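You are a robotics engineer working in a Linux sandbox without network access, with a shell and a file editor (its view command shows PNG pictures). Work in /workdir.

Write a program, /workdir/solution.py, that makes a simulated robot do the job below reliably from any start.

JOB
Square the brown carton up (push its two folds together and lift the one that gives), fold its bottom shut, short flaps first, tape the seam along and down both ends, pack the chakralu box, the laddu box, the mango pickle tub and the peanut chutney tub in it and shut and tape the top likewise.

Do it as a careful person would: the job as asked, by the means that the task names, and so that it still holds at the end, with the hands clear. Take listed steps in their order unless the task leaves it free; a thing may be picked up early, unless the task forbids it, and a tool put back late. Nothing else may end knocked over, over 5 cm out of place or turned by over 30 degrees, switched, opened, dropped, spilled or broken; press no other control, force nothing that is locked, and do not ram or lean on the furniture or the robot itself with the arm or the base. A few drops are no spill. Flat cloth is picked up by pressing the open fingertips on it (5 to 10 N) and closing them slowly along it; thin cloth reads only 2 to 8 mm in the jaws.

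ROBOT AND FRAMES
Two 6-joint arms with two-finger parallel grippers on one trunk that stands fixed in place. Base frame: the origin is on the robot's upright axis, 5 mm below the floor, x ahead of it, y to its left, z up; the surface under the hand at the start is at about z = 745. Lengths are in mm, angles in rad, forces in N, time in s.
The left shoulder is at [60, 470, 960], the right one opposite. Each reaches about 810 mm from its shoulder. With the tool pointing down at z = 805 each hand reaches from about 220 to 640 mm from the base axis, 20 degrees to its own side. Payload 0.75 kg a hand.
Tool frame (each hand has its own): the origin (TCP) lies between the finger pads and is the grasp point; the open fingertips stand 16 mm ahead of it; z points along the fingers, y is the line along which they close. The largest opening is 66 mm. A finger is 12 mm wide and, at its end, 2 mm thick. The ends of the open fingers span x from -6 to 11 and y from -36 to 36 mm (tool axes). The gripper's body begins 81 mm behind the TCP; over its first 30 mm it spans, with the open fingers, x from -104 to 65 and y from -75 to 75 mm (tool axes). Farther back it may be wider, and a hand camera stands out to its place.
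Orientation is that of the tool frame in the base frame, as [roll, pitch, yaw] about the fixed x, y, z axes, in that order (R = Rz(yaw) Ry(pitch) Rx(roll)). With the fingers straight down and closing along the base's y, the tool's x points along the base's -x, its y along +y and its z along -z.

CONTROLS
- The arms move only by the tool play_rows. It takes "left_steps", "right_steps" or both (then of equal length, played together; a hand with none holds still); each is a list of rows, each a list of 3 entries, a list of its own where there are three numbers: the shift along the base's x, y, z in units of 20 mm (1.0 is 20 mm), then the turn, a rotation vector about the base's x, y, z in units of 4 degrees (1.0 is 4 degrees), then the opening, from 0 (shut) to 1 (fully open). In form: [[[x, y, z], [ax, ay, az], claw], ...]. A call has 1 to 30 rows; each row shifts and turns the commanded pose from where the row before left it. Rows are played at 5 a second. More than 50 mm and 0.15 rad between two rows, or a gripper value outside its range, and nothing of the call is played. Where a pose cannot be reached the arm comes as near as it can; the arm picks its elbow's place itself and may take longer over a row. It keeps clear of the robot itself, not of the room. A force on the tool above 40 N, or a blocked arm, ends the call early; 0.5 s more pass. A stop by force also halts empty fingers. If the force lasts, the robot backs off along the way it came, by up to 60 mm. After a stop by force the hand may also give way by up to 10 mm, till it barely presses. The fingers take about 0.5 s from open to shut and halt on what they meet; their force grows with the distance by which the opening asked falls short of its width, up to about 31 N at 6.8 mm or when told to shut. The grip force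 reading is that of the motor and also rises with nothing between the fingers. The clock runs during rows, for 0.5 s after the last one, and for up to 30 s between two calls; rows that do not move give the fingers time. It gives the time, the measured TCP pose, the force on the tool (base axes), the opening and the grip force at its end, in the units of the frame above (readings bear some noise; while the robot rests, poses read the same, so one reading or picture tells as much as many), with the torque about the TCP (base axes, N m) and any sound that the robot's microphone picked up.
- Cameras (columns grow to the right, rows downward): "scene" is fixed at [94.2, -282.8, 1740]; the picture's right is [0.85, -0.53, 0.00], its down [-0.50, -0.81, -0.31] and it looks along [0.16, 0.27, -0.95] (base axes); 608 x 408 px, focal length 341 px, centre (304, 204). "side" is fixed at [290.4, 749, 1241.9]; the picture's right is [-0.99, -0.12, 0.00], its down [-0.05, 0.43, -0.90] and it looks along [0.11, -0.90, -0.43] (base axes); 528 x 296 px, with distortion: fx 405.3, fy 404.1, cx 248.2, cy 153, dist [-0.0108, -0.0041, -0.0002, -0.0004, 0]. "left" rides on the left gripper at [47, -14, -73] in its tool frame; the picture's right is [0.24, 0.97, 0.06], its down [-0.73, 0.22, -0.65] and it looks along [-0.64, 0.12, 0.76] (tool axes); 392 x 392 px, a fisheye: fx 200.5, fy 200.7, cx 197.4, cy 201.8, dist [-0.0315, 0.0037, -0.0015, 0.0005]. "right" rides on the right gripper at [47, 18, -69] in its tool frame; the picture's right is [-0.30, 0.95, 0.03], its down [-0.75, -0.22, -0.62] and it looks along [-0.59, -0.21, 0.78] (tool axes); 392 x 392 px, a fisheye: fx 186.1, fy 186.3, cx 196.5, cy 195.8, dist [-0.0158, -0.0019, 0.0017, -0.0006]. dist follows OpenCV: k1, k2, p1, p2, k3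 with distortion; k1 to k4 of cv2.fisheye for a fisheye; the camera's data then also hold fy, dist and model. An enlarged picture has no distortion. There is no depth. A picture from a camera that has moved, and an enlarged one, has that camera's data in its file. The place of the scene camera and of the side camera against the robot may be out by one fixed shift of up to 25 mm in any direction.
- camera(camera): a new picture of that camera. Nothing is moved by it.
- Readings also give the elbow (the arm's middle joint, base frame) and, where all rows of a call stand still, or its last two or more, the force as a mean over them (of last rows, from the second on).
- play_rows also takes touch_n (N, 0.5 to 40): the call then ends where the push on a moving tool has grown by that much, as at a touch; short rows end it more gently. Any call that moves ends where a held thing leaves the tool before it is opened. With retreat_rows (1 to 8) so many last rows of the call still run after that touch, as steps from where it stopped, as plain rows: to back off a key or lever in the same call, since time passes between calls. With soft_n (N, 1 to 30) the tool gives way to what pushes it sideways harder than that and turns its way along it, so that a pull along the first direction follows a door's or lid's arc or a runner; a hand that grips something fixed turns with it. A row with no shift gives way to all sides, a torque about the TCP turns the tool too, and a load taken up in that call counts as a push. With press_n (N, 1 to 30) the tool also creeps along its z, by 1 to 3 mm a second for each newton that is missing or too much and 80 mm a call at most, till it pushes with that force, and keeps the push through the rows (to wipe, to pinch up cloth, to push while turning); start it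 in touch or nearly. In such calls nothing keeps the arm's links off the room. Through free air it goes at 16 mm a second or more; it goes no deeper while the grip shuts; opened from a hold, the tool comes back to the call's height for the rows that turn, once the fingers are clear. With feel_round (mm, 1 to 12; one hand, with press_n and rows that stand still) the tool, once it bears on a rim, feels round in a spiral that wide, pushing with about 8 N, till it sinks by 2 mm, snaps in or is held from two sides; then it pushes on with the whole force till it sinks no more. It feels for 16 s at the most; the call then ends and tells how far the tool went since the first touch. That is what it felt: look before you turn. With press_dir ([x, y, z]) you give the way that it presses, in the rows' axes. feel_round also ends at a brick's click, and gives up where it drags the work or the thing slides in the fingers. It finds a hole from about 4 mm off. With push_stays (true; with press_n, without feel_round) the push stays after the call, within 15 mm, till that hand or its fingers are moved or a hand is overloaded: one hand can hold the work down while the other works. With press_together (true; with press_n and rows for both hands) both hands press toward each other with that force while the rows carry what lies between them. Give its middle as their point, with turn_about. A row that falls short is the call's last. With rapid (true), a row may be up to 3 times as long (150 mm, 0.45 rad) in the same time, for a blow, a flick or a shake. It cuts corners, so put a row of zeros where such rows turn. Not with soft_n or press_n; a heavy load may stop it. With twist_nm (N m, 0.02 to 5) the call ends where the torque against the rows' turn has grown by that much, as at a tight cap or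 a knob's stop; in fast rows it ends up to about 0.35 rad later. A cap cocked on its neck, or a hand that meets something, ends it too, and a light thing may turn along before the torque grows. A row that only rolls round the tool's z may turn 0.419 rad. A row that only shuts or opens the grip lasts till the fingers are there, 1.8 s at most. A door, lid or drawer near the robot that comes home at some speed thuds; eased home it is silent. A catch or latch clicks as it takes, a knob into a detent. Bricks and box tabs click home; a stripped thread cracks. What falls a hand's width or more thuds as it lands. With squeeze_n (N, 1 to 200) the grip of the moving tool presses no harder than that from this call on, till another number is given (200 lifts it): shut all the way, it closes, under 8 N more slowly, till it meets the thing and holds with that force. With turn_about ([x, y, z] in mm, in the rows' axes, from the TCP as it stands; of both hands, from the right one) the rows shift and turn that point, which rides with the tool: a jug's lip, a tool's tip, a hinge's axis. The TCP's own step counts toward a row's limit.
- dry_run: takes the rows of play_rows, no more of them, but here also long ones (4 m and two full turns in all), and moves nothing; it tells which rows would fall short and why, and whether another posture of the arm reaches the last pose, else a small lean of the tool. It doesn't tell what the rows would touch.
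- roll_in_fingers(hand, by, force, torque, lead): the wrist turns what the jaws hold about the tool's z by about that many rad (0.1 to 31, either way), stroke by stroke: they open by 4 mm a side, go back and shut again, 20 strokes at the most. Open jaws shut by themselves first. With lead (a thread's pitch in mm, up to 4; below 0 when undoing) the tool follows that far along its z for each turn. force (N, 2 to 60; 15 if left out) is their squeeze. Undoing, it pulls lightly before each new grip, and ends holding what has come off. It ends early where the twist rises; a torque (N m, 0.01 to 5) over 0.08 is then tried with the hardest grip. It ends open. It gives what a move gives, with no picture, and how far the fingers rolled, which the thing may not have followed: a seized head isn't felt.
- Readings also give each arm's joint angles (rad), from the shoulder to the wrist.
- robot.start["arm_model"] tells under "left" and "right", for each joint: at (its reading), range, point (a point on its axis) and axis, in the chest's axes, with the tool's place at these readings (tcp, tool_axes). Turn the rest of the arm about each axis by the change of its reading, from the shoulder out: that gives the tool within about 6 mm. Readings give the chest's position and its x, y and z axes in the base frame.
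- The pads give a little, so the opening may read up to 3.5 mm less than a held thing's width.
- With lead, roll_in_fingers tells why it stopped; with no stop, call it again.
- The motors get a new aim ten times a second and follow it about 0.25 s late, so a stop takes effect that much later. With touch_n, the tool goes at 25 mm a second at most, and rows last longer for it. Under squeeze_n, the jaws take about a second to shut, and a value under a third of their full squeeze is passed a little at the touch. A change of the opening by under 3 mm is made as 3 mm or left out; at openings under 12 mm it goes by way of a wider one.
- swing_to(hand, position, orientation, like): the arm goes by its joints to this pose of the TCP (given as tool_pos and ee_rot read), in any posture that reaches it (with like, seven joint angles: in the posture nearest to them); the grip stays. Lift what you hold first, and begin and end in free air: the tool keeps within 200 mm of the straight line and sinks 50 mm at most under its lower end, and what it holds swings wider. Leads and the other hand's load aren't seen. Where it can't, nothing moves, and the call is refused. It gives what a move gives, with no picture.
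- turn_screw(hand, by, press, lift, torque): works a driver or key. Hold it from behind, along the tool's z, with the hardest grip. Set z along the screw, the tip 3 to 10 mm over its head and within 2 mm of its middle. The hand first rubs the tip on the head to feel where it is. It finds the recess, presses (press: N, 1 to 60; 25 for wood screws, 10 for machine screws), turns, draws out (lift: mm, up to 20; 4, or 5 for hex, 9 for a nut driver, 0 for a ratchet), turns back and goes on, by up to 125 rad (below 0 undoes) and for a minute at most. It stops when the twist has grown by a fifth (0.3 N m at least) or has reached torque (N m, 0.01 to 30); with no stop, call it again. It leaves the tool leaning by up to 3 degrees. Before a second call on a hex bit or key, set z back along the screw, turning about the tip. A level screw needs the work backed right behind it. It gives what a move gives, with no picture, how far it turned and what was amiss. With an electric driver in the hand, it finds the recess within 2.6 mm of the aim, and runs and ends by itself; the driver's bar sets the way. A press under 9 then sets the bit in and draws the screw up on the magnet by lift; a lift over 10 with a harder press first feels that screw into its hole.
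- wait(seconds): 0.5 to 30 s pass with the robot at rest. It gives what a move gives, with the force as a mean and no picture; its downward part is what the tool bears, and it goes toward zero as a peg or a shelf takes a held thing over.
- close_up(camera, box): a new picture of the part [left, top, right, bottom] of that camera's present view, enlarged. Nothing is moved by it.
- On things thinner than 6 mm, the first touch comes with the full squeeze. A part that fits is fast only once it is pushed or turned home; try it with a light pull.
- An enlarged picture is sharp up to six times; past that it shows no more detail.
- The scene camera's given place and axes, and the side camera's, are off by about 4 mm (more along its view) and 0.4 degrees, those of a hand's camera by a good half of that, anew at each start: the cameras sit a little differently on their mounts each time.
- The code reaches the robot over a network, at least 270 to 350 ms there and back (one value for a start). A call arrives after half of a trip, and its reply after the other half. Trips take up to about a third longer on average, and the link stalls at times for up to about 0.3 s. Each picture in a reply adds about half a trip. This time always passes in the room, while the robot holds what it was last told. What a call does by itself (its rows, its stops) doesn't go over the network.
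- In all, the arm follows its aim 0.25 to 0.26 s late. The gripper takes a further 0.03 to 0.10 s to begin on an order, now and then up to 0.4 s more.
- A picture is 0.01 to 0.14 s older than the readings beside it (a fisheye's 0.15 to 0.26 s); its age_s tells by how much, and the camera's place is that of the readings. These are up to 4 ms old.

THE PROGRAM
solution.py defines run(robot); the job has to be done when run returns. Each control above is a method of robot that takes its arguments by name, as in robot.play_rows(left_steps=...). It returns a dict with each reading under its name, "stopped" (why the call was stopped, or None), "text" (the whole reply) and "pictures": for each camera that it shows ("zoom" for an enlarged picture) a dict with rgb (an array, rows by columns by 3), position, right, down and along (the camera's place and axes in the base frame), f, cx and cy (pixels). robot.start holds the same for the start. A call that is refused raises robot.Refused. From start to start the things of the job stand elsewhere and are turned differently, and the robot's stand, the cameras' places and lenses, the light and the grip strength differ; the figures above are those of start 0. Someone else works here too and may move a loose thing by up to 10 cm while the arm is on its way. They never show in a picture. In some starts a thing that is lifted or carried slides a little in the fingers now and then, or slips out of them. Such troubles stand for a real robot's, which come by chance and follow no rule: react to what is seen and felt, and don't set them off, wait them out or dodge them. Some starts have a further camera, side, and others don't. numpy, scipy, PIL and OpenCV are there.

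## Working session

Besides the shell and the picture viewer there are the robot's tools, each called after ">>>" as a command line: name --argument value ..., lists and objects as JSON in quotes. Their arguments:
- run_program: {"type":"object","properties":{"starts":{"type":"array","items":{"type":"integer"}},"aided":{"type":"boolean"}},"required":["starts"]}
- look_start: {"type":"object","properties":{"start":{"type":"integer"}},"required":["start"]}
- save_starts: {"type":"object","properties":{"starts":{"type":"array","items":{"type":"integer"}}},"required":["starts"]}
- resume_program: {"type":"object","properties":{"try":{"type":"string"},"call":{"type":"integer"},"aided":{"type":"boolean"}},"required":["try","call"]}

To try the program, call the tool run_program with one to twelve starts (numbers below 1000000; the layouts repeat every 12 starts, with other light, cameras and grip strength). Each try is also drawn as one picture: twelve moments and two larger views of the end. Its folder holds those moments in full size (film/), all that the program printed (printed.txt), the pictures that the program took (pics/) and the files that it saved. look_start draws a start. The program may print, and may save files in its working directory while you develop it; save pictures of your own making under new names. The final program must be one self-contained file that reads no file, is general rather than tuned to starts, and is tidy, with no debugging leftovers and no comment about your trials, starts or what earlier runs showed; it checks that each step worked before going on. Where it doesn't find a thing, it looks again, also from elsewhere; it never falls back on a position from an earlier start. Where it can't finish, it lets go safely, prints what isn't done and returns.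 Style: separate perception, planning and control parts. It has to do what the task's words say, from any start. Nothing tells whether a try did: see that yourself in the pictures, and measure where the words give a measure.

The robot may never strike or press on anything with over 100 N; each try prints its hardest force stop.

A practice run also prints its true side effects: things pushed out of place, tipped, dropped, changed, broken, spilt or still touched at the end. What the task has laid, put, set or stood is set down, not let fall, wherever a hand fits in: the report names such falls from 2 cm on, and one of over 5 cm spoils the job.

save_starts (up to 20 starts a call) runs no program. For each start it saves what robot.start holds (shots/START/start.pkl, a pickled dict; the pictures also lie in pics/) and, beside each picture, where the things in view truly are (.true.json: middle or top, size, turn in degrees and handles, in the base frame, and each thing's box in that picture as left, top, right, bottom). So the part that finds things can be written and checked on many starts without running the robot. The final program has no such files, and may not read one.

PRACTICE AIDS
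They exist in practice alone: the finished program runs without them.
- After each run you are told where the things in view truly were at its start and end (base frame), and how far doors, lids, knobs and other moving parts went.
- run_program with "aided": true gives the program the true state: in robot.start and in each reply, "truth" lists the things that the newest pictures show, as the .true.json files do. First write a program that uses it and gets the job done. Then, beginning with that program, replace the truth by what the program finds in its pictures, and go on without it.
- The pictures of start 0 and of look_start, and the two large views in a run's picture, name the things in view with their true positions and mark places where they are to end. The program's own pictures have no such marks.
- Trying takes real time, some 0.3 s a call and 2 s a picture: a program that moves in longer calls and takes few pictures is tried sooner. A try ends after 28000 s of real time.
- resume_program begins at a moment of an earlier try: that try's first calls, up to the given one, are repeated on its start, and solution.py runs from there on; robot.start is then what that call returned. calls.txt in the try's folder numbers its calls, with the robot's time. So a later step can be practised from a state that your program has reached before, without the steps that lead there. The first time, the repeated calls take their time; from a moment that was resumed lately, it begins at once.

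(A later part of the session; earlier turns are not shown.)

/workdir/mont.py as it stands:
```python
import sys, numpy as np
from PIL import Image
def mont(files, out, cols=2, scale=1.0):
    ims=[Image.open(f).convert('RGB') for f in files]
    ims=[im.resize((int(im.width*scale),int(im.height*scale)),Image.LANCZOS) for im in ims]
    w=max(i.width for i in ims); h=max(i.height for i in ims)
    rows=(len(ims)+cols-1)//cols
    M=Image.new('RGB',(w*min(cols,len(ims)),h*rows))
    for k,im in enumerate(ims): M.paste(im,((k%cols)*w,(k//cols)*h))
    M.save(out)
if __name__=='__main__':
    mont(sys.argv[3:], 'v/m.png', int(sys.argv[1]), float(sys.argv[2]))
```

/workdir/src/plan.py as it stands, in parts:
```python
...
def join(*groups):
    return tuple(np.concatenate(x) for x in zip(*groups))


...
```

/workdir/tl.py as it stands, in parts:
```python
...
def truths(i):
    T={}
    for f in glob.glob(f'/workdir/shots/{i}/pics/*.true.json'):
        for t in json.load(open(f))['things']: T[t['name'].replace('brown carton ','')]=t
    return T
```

View /workdir/v/m.png

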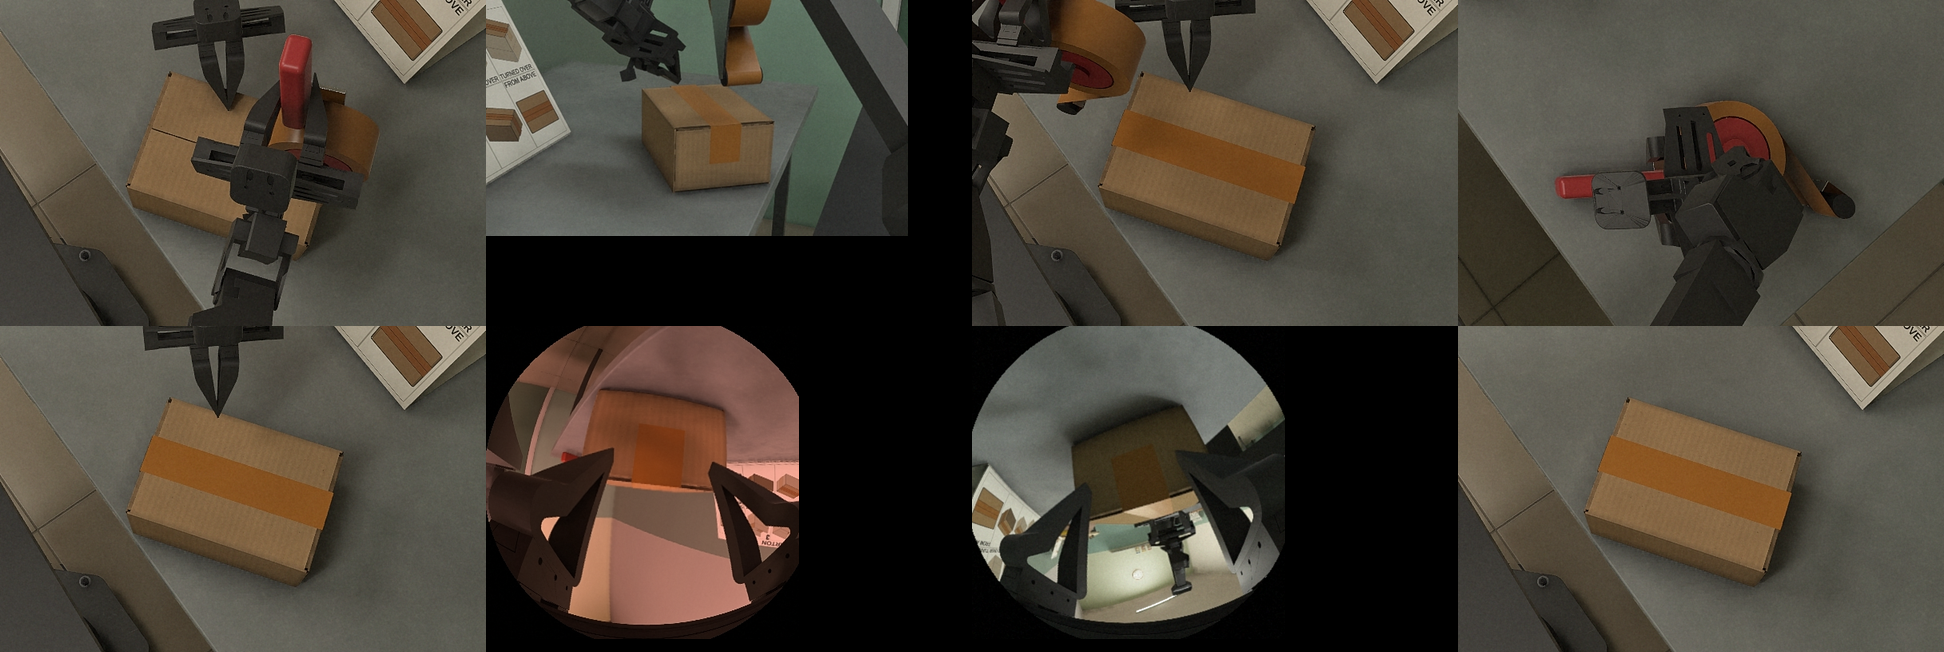

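```bash
cd /workdir
mkdir -p old/src2 && cp src/*.py old/src2/; cat cal1.py cal2.py; python3 - <<'E'
from tl import *
for i in range(12):
    T=truths(i); s=pickle.load(open(f'shots/{i}/start.pkl','rb')); c=s['pictures']['scene']
    f=lambda n:'%s %d'%(np.round(T[n]['centre'][:2]).astype(int),T[n]['yaw']) if n in T else '-'
    print(i,'|'.join(f(n) for n in('brown carton','red tape gun','carton leaflet')),'cam',np.round(c['position']).astype(int),c['rgb'].shape[:2],round(c['f']),c.get('dist'),'hand',s['pictures']['left']['rgb'].shape[0], np.round(s['left_tool_pos']).astype(int),np.round(s['right_tool_pos']).astype(int))
E
```

```text
from tl import *
exec(open('src/model.py').read())
from scipy.optimize import least_squares
def flat_truth(T):
    B=carton_panels(2,np.zeros((2,4)))
    names=['brown carton','right wall','back wall','left wall']+[f'{s} {e} flap' for e in('bottom','top') for s in('front','right','back','left')]
    A=[(B[0][i],T[n]['centre']) for i,n in enumerate(names) if n in T]
    a,b=map(np.array,zip(*A))
    F=lambda x: rot(UP,x[3])@np.column_stack([(1,0,0),(0,0,1),(0,-1,0)])
    r=least_squares(lambda x:(a@F(x).T+x[:3]-b).ravel(),[400,0,750,-90])
    return r.x[:3],F(r.x),np.abs(r.fun).max()
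def sil(v,W,S):
    idx,pl,dr=S
    P=W[0][idx]+np.einsum('nij,nj->ni',W[1][idx],pl); D=np.einsum('nij,nj->ni',W[1][idx],dr)
    ray=P-v.origin; n=np.cross(ray,D); n/=np.linalg.norm(n,axis=1,keepdims=True)
    n*=np.sign(((P-W[0][idx])*n).sum(1))[:,None]
    ok=np.ones(len(P),bool)
    for e in (0.1,3,8):
        ok&=np.isinf(first_hit(v.origin,ray+n*e,W)[0])
    return P[ok],D[ok],n[ok]
def search(v,img,lum,P,D,n,R):
    u=v.project(P); t=v.project(P+D)-u; t/=np.linalg.norm(t,axis=1,keepdims=True); m=np.column_stack([-t[:,1],t[:,0]])
    m*=np.sign(((v.project(P+n)-u)*m).sum(1))[:,None]
    s=np.arange(-R-3,R+3.1,0.5)
    uv=u[:,None]+m[:,None]*s[None,:,None]
    pr=sum(sample(img,uv+t[:,None]*k) for k in(-1,0,1))/3; L=sample(lum,uv)
    g=pr[:,:-6]-pr[:,6:]; sc=s[3:-3]
    g[:,:3]=0; g[:,-3:]=0
    j=g.argmax(1).clip(3,len(sc)-4); r=np.arange(len(P))
    w=np.stack([g[r,j+k] for k in range(-3,4)],1); w=np.maximum(w-0.5*g[r,j][:,None],0)
    off=sc[j]+0.5*(w*np.arange(-3,4)).sum(1)/(w.sum(1)+1e-9)
    ok=(g[r,j]>0.25*np.percentile(g[r,j],80))&(L[r,np.minimum(j+9,len(s)-1)]>0.33*L[r,np.maximum(j-3,0)])
    e=u+m*off[:,None]
    if v.model=='fisheye': ok&=np.linalg.norm(e-v.c,axis=1)<v.f[0]*1.0
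    H,Wd=img.shape; ok&=(e>4).all(1)&(e[:,0]<Wd-4)&(e[:,1]<H-4)
    return P[ok],e[ok],m[ok]
def fitview(v,W,S):
    f=v.rgb.astype(np.float32); img=f[...,0]-f[...,2]; lum=f.sum(2)
    o0,A0=v.origin.copy(),v.axes.copy(); x=np.zeros(6)
    def setx(x): v.origin=o0+x[:3]; v.axes=from_rotvec(np.radians(x[3:]))@A0
    for R in (30,20,10,5,3,3):
        P,e,m=search(v,img,lum,*sil(v,W,S),R)
        def res(x):
            setx(x); return np.r_[((v.project(P)-e)*m).sum(1)/(R/8),x[:3]/30,x[3:]/10]
        r=least_squares(res,x,loss='cauchy'); x=r.x; setx(x)
    rr=((v.project(P)-e)*m).sum(1)
    k=np.abs(rr)<1.2
    return x,(P[k],e[k],m[k]),rr,(o0,A0)
if __name__=='__main__':
  out={}
  for run in sys.argv[1:]:
    C=calls(run); T={}
    for c in C:
        for t in c[3].get('truth',[]): T[t['name'].replace('brown carton ','')]=t
    p,R,e=flat_truth(T); print(run,p,e)
    B=carton_panels(2,np.zeros((2,4))); W=(B[0]@R.T+p,R@B[1],B[2]); S=edge_samples(B[2],6)
    for h in HANDS:
        fs=sorted(glob.glob(f'{run}/pics/*_{h}.png'))[1:]
        rs=[C[i-1][3] for i,c in enumerate(C) if c[1]=='camera' and c[2]['camera']==h]
        D=[]
        for f,r in zip(fs,rs):
            v=loadpic(f); x,obs,rr,(o0,A0)=fitview(v,W,S); tp,tR=pose_of(r,h)
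            dR=from_rotvec(np.radians(x[3:])); dt=v.origin+dR@(tp-o0)-tp
            D.append(dict(q=joints_of(r,h),x=x,dt=dt,obs=obs,v=v,o0=o0,A0=A0,tp=tp,tR=tR,F=r[h+'_mean force'],M=r[h+'_moment'])); v.rgb=None
            if run==sys.argv[1]: print(h[0],np.degrees(joints_of(r,h)).round(),'tcp',dt,'rot',x[3:],len(obs[0]),len(rr),np.median(np.abs(rr)).round(2))
        out[run,h]=D
  pickle.dump(out,open('cal.pkl','wb'))
from tl import *
from scipy.optimize import least_squares
out=pickle.load(open('cal.pkl','rb'))
def grav(A,q):
    p,R,pts,ax=A.chain(q)
    m=[(0.8,(pts[1]+pts[2]*2)/3,2),(0.7,(pts[2]+pts[3])/2,3),(0.9,pts[3]+R[:,2]*90-R[:,0]*12,6)]
    t=np.zeros(6)
    for mass,c,n in m: t[:n]+=(np.cross(c-pts,[0,0,-9.81e-3*mass])*ax).sum(1)[:n]
    return t
for (run,h),D in out.items():
    A=Arm(h); print(run,h)
    for name,use in (('off+cam',range(12)),('+sag',range(18)),('+base',range(21)),('+sag+backlash',list(range(18))+list(range(21,27))),('all',range(27))):
        use=list(use)
        def res(y,show=False):
            x=np.zeros(27); x[use]=y; rs=[]
            for d in D:
                g=grav(A,d['q'])
                p0,R0=A.fk(d['q']); p,R=A.fk(d['q']+np.radians(x[:6]+x[12:18]*g+x[21:27]*np.tanh(g/0.05))); p=p+x[18:21]
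                dR=R@R0.T; tp=d['tp']+p-p0; tR=dR@d['tR']
                Rc=tR@from_rotvec(np.radians(x[9:12]))@d['tR'].T
                rs.append(np.r_[tp+tR@x[6:9]-(d['tp']+d['dt']),3*np.degrees(rotvec(Rc@from_rotvec(np.radians(d['x'][3:])).T))])
            if show: return np.array(rs),x
            return np.r_[np.ravel(rs),x[9:12]/0.3,x/20]
        r=least_squares(res,np.zeros(len(use)),loss='soft_l1'); rs,x=res(r.x,True)
        print('  ',name.ljust(14),'res',(1.48*np.median(np.abs(rs),0)),'off',x[:6],'cam',x[6:12],'sag',x[13:18],'base',x[18:21],'bl',x[22:])
0 [362 -12] -93|[ 429 -516] -39|- cam [  94 -283 1740] (408, 608) 341 None hand 392 [ 347   71 1005] [ 448 -310  999]
1 [414  67] -104|-|- cam [ 254  -30 2129] (408, 608) 560 None hand 392 [ 314  164 1040] [ 333 -121  992]
2 [437  61] -82|[ 419 -451] 74|- cam [  14  -18 1748] (408, 608) 494 None hand 392 [333 119 984] [ 328 -132 1008]
3 [403 -88] -111|[ 537 -444] 44|- cam [ 182 -118 1781] (408, 608) 312 None hand 392 [350  54 976] [ 404 -322 1048]
4 [389  53] -73|-|[726  27] -88 cam [   0  164 1737] (408, 608) 505 None hand 392 [ 367  199 1026] [ 328 -133 1058]
5 -|-|- cam [ 160 -185 2064] (408, 608) 560 None hand 392 [ 266  115 1065] [ 331 -125 1003]
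6 [452  68] -113|[ 550 -310] 48|- cam [ 110  -22 1749] (408, 608) 536 None hand 392 [ 364  207 1004] [ 324 -143  999]
7 [339  80] -84|-|- cam [ 143 -133 1786] (408, 608) 490 None hand 392 [ 324  143 1022] [ 280  -77 1047]
8 -|-|- cam [ 196  182 1721] (408, 608) 516 None hand 392 [ 369  197 1008] [ 338 -106 1039]
9 [337  58] -89|[ 560 -366] -45|[732  -4] -89 cam [ 202 -179 1738] (408, 608) 353 None hand 392 [387 159 973] [ 370 -195  972]
10 -|-|- cam [ 223  -60 1765] (408, 608) 491 None hand 392 [333 120 989] [ 315 -163 1054]
11 [446  51] -79|[ 482 -432] -3|- cam [ 219 -254 1733] (408, 608) 346 None hand 392 [ 326  139 1037] [ 326 -138  993]
```

```bash
cd /workdir && python3 mont.py 3 1.05 $(for i in $(seq 0 11); do ls shots/$i/pics/*scene.png; done)
```

```text
(no output)
```

View /workdir/v/m.png

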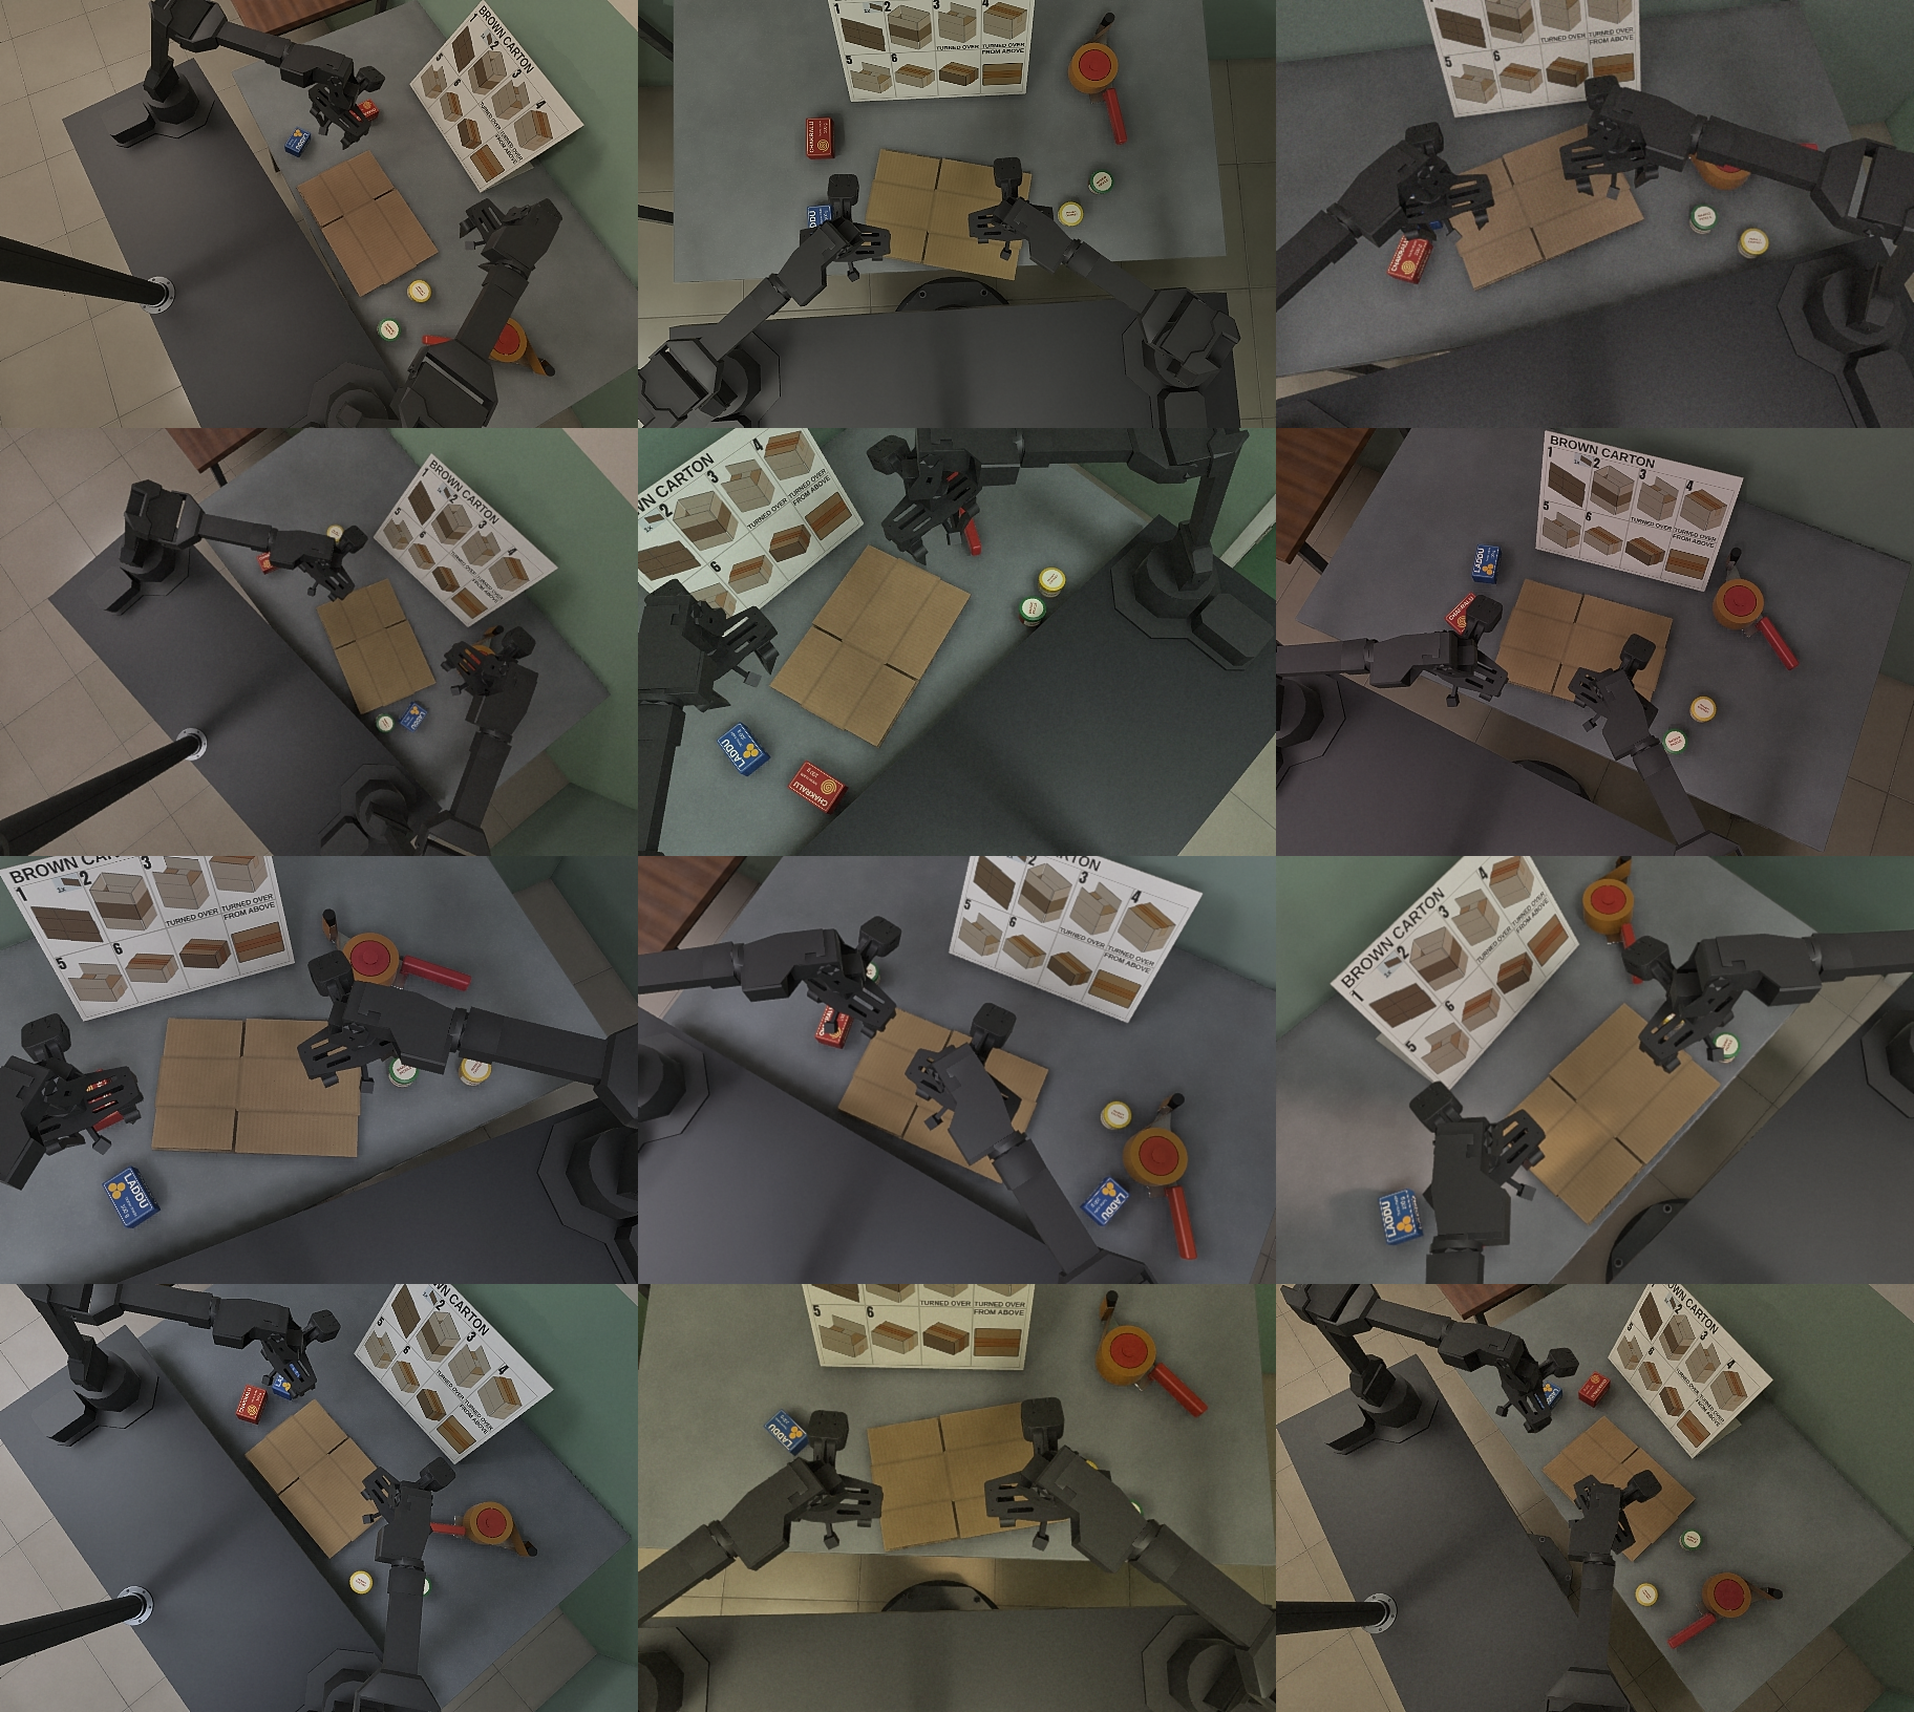

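```bash
cd /workdir && ls -la . src && cat go.sh mk.sh last.sh
```

```text
.:
total 1428
drwxr-xr-x 10 agent agent    4096 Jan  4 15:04 .
drwxr-xr-x 22 root  root     4096 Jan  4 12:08 ..
drwxr-xr-x  2 agent agent    4096 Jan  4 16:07 __pycache__
-rw-r--r--  1 agent agent 1283484 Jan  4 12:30 cal.pkl
-rw-r--r--  1 agent agent    3485 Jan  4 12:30 cal1.py
-rw-r--r--  1 agent agent    1408 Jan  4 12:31 cal2.py
-rw-r--r--  1 agent agent    2547 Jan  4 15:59 fake.py
-rw-r--r--  1 agent agent    1029 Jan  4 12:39 fr.py
-rwxr-xr-x  1 agent agent     277 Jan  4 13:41 go.sh
-rwxr-xr-x  1 agent agent     287 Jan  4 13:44 last.sh
-rwxr-xr-x  1 agent agent     362 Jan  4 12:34 mk.sh
-rw-r--r--  1 agent agent     563 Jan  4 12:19 mont.py
-rw-r--r--  1 agent agent     213 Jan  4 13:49 ol.py
drwxr-xr-x  4 agent agent    4096 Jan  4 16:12 old
drwxr-xr-x  2 agent agent    4096 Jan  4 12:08 pics
drwxr-xr-x 76 agent agent    4096 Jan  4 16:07 runs
drwxr-xr-x 14 agent agent    4096 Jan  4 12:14 shots
-rw-r--r--  1 agent agent   72954 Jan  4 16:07 solution.py
drwxr-xr-x  2 agent agent    4096 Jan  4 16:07 src
drwxr-xr-x  3 agent agent    4096 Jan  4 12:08 start0
-rw-r--r--  1 agent agent     831 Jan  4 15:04 tips.py
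-rw-r--r--  1 agent agent    1651 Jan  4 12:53 tl.py
-rw-r--r--  1 agent agent    1710 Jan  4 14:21 tr.py
drwxr-xr-x  2 agent agent    4096 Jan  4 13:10 v

src:
total 132
drwxr-xr-x  2 agent agent  4096 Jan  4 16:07 .
drwxr-xr-x 10 agent agent  4096 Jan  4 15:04 ..
-rw-r--r--  1 agent agent  1993 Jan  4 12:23 cam.py
-rw-r--r--  1 agent agent  8827 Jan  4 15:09 ctl.py
-rw-r--r--  1 agent agent  5706 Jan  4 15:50 dev.py
-rw-r--r--  1 agent agent   532 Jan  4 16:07 e1.py
-rw-r--r--  1 agent agent   362 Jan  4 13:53 e_chain.py
-rw-r--r--  1 agent agent  2128 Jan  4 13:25 e_gun.py
-rw-r--r--  1 agent agent  2577 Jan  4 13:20 e_long.py
-rw-r--r--  1 agent agent  1298 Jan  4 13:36 e_out.py
-rw-r--r--  1 agent agent   930 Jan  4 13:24 e_shift.py
-rw-r--r--  1 agent agent  1384 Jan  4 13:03 e_short.py
-rw-r--r--  1 agent agent  2026 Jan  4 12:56 e_sq.py
-rw-r--r--  1 agent agent  1498 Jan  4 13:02 e_t1.py
-rw-r--r--  1 agent agent   852 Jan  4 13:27 e_tape1.py
-rw-r--r--  1 agent agent  1376 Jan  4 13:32 e_tape2.py
-rw-r--r--  1 agent agent   860 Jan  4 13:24 eg.py
-rw-r--r--  1 agent agent 17512 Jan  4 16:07 job.py
-rw-r--r--  1 agent agent  4709 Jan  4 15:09 kin.py
-rw-r--r--  1 agent agent  2791 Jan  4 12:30 model.py
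-rw-r--r--  1 agent agent  8117 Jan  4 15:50 plan.py
-rw-r--r--  1 agent agent  3809 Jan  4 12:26 rig0.py
-rw-r--r--  1 agent agent  2927 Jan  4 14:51 things.py
-rw-r--r--  1 agent agent  3149 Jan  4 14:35 truth.py
#!/bin/bash
# go.sh RUN STATE CALL : builds the experiment on a saved state and checks it on the stand-in
cd /workdir; ST=runs/$1/state_$2.pkl ./mk.sh ${PARTS:-kin cam model plan things ctl job dev truth e1} && python3 fake.py $1 $3 2>&1 | tail -4; grep choose /tmp/fk/log.txt
#!/bin/bash
# [ST=runs/x/state_y.pkl] mk.sh part... : concatenates src parts into solution.py (ST embeds a saved state for resume_program)
cd /workdir; : > solution.py; for f in "$@"; do cat src/$f.py >> solution.py; printf '\n\n' >> solution.py; done
if [ -n "$ST" ]; then echo "STATE = '$(base64 -w0 $ST)'" >> solution.py; fi
python3 -m py_compile solution.py
#!/bin/bash
# last.sh [cols scale count] : log and picture montage of the newest run
cd /workdir; R=$(ls -dt runs/* | head -1); echo $R; grep -v ^choose $R/log.txt | cut -c1-260; tail -5 $R/printed.txt
python3 mont.py ${1:-3} ${2:-1} $(ls $R/pics/*.png | grep -v /000_ | tail -${3:-24})
```

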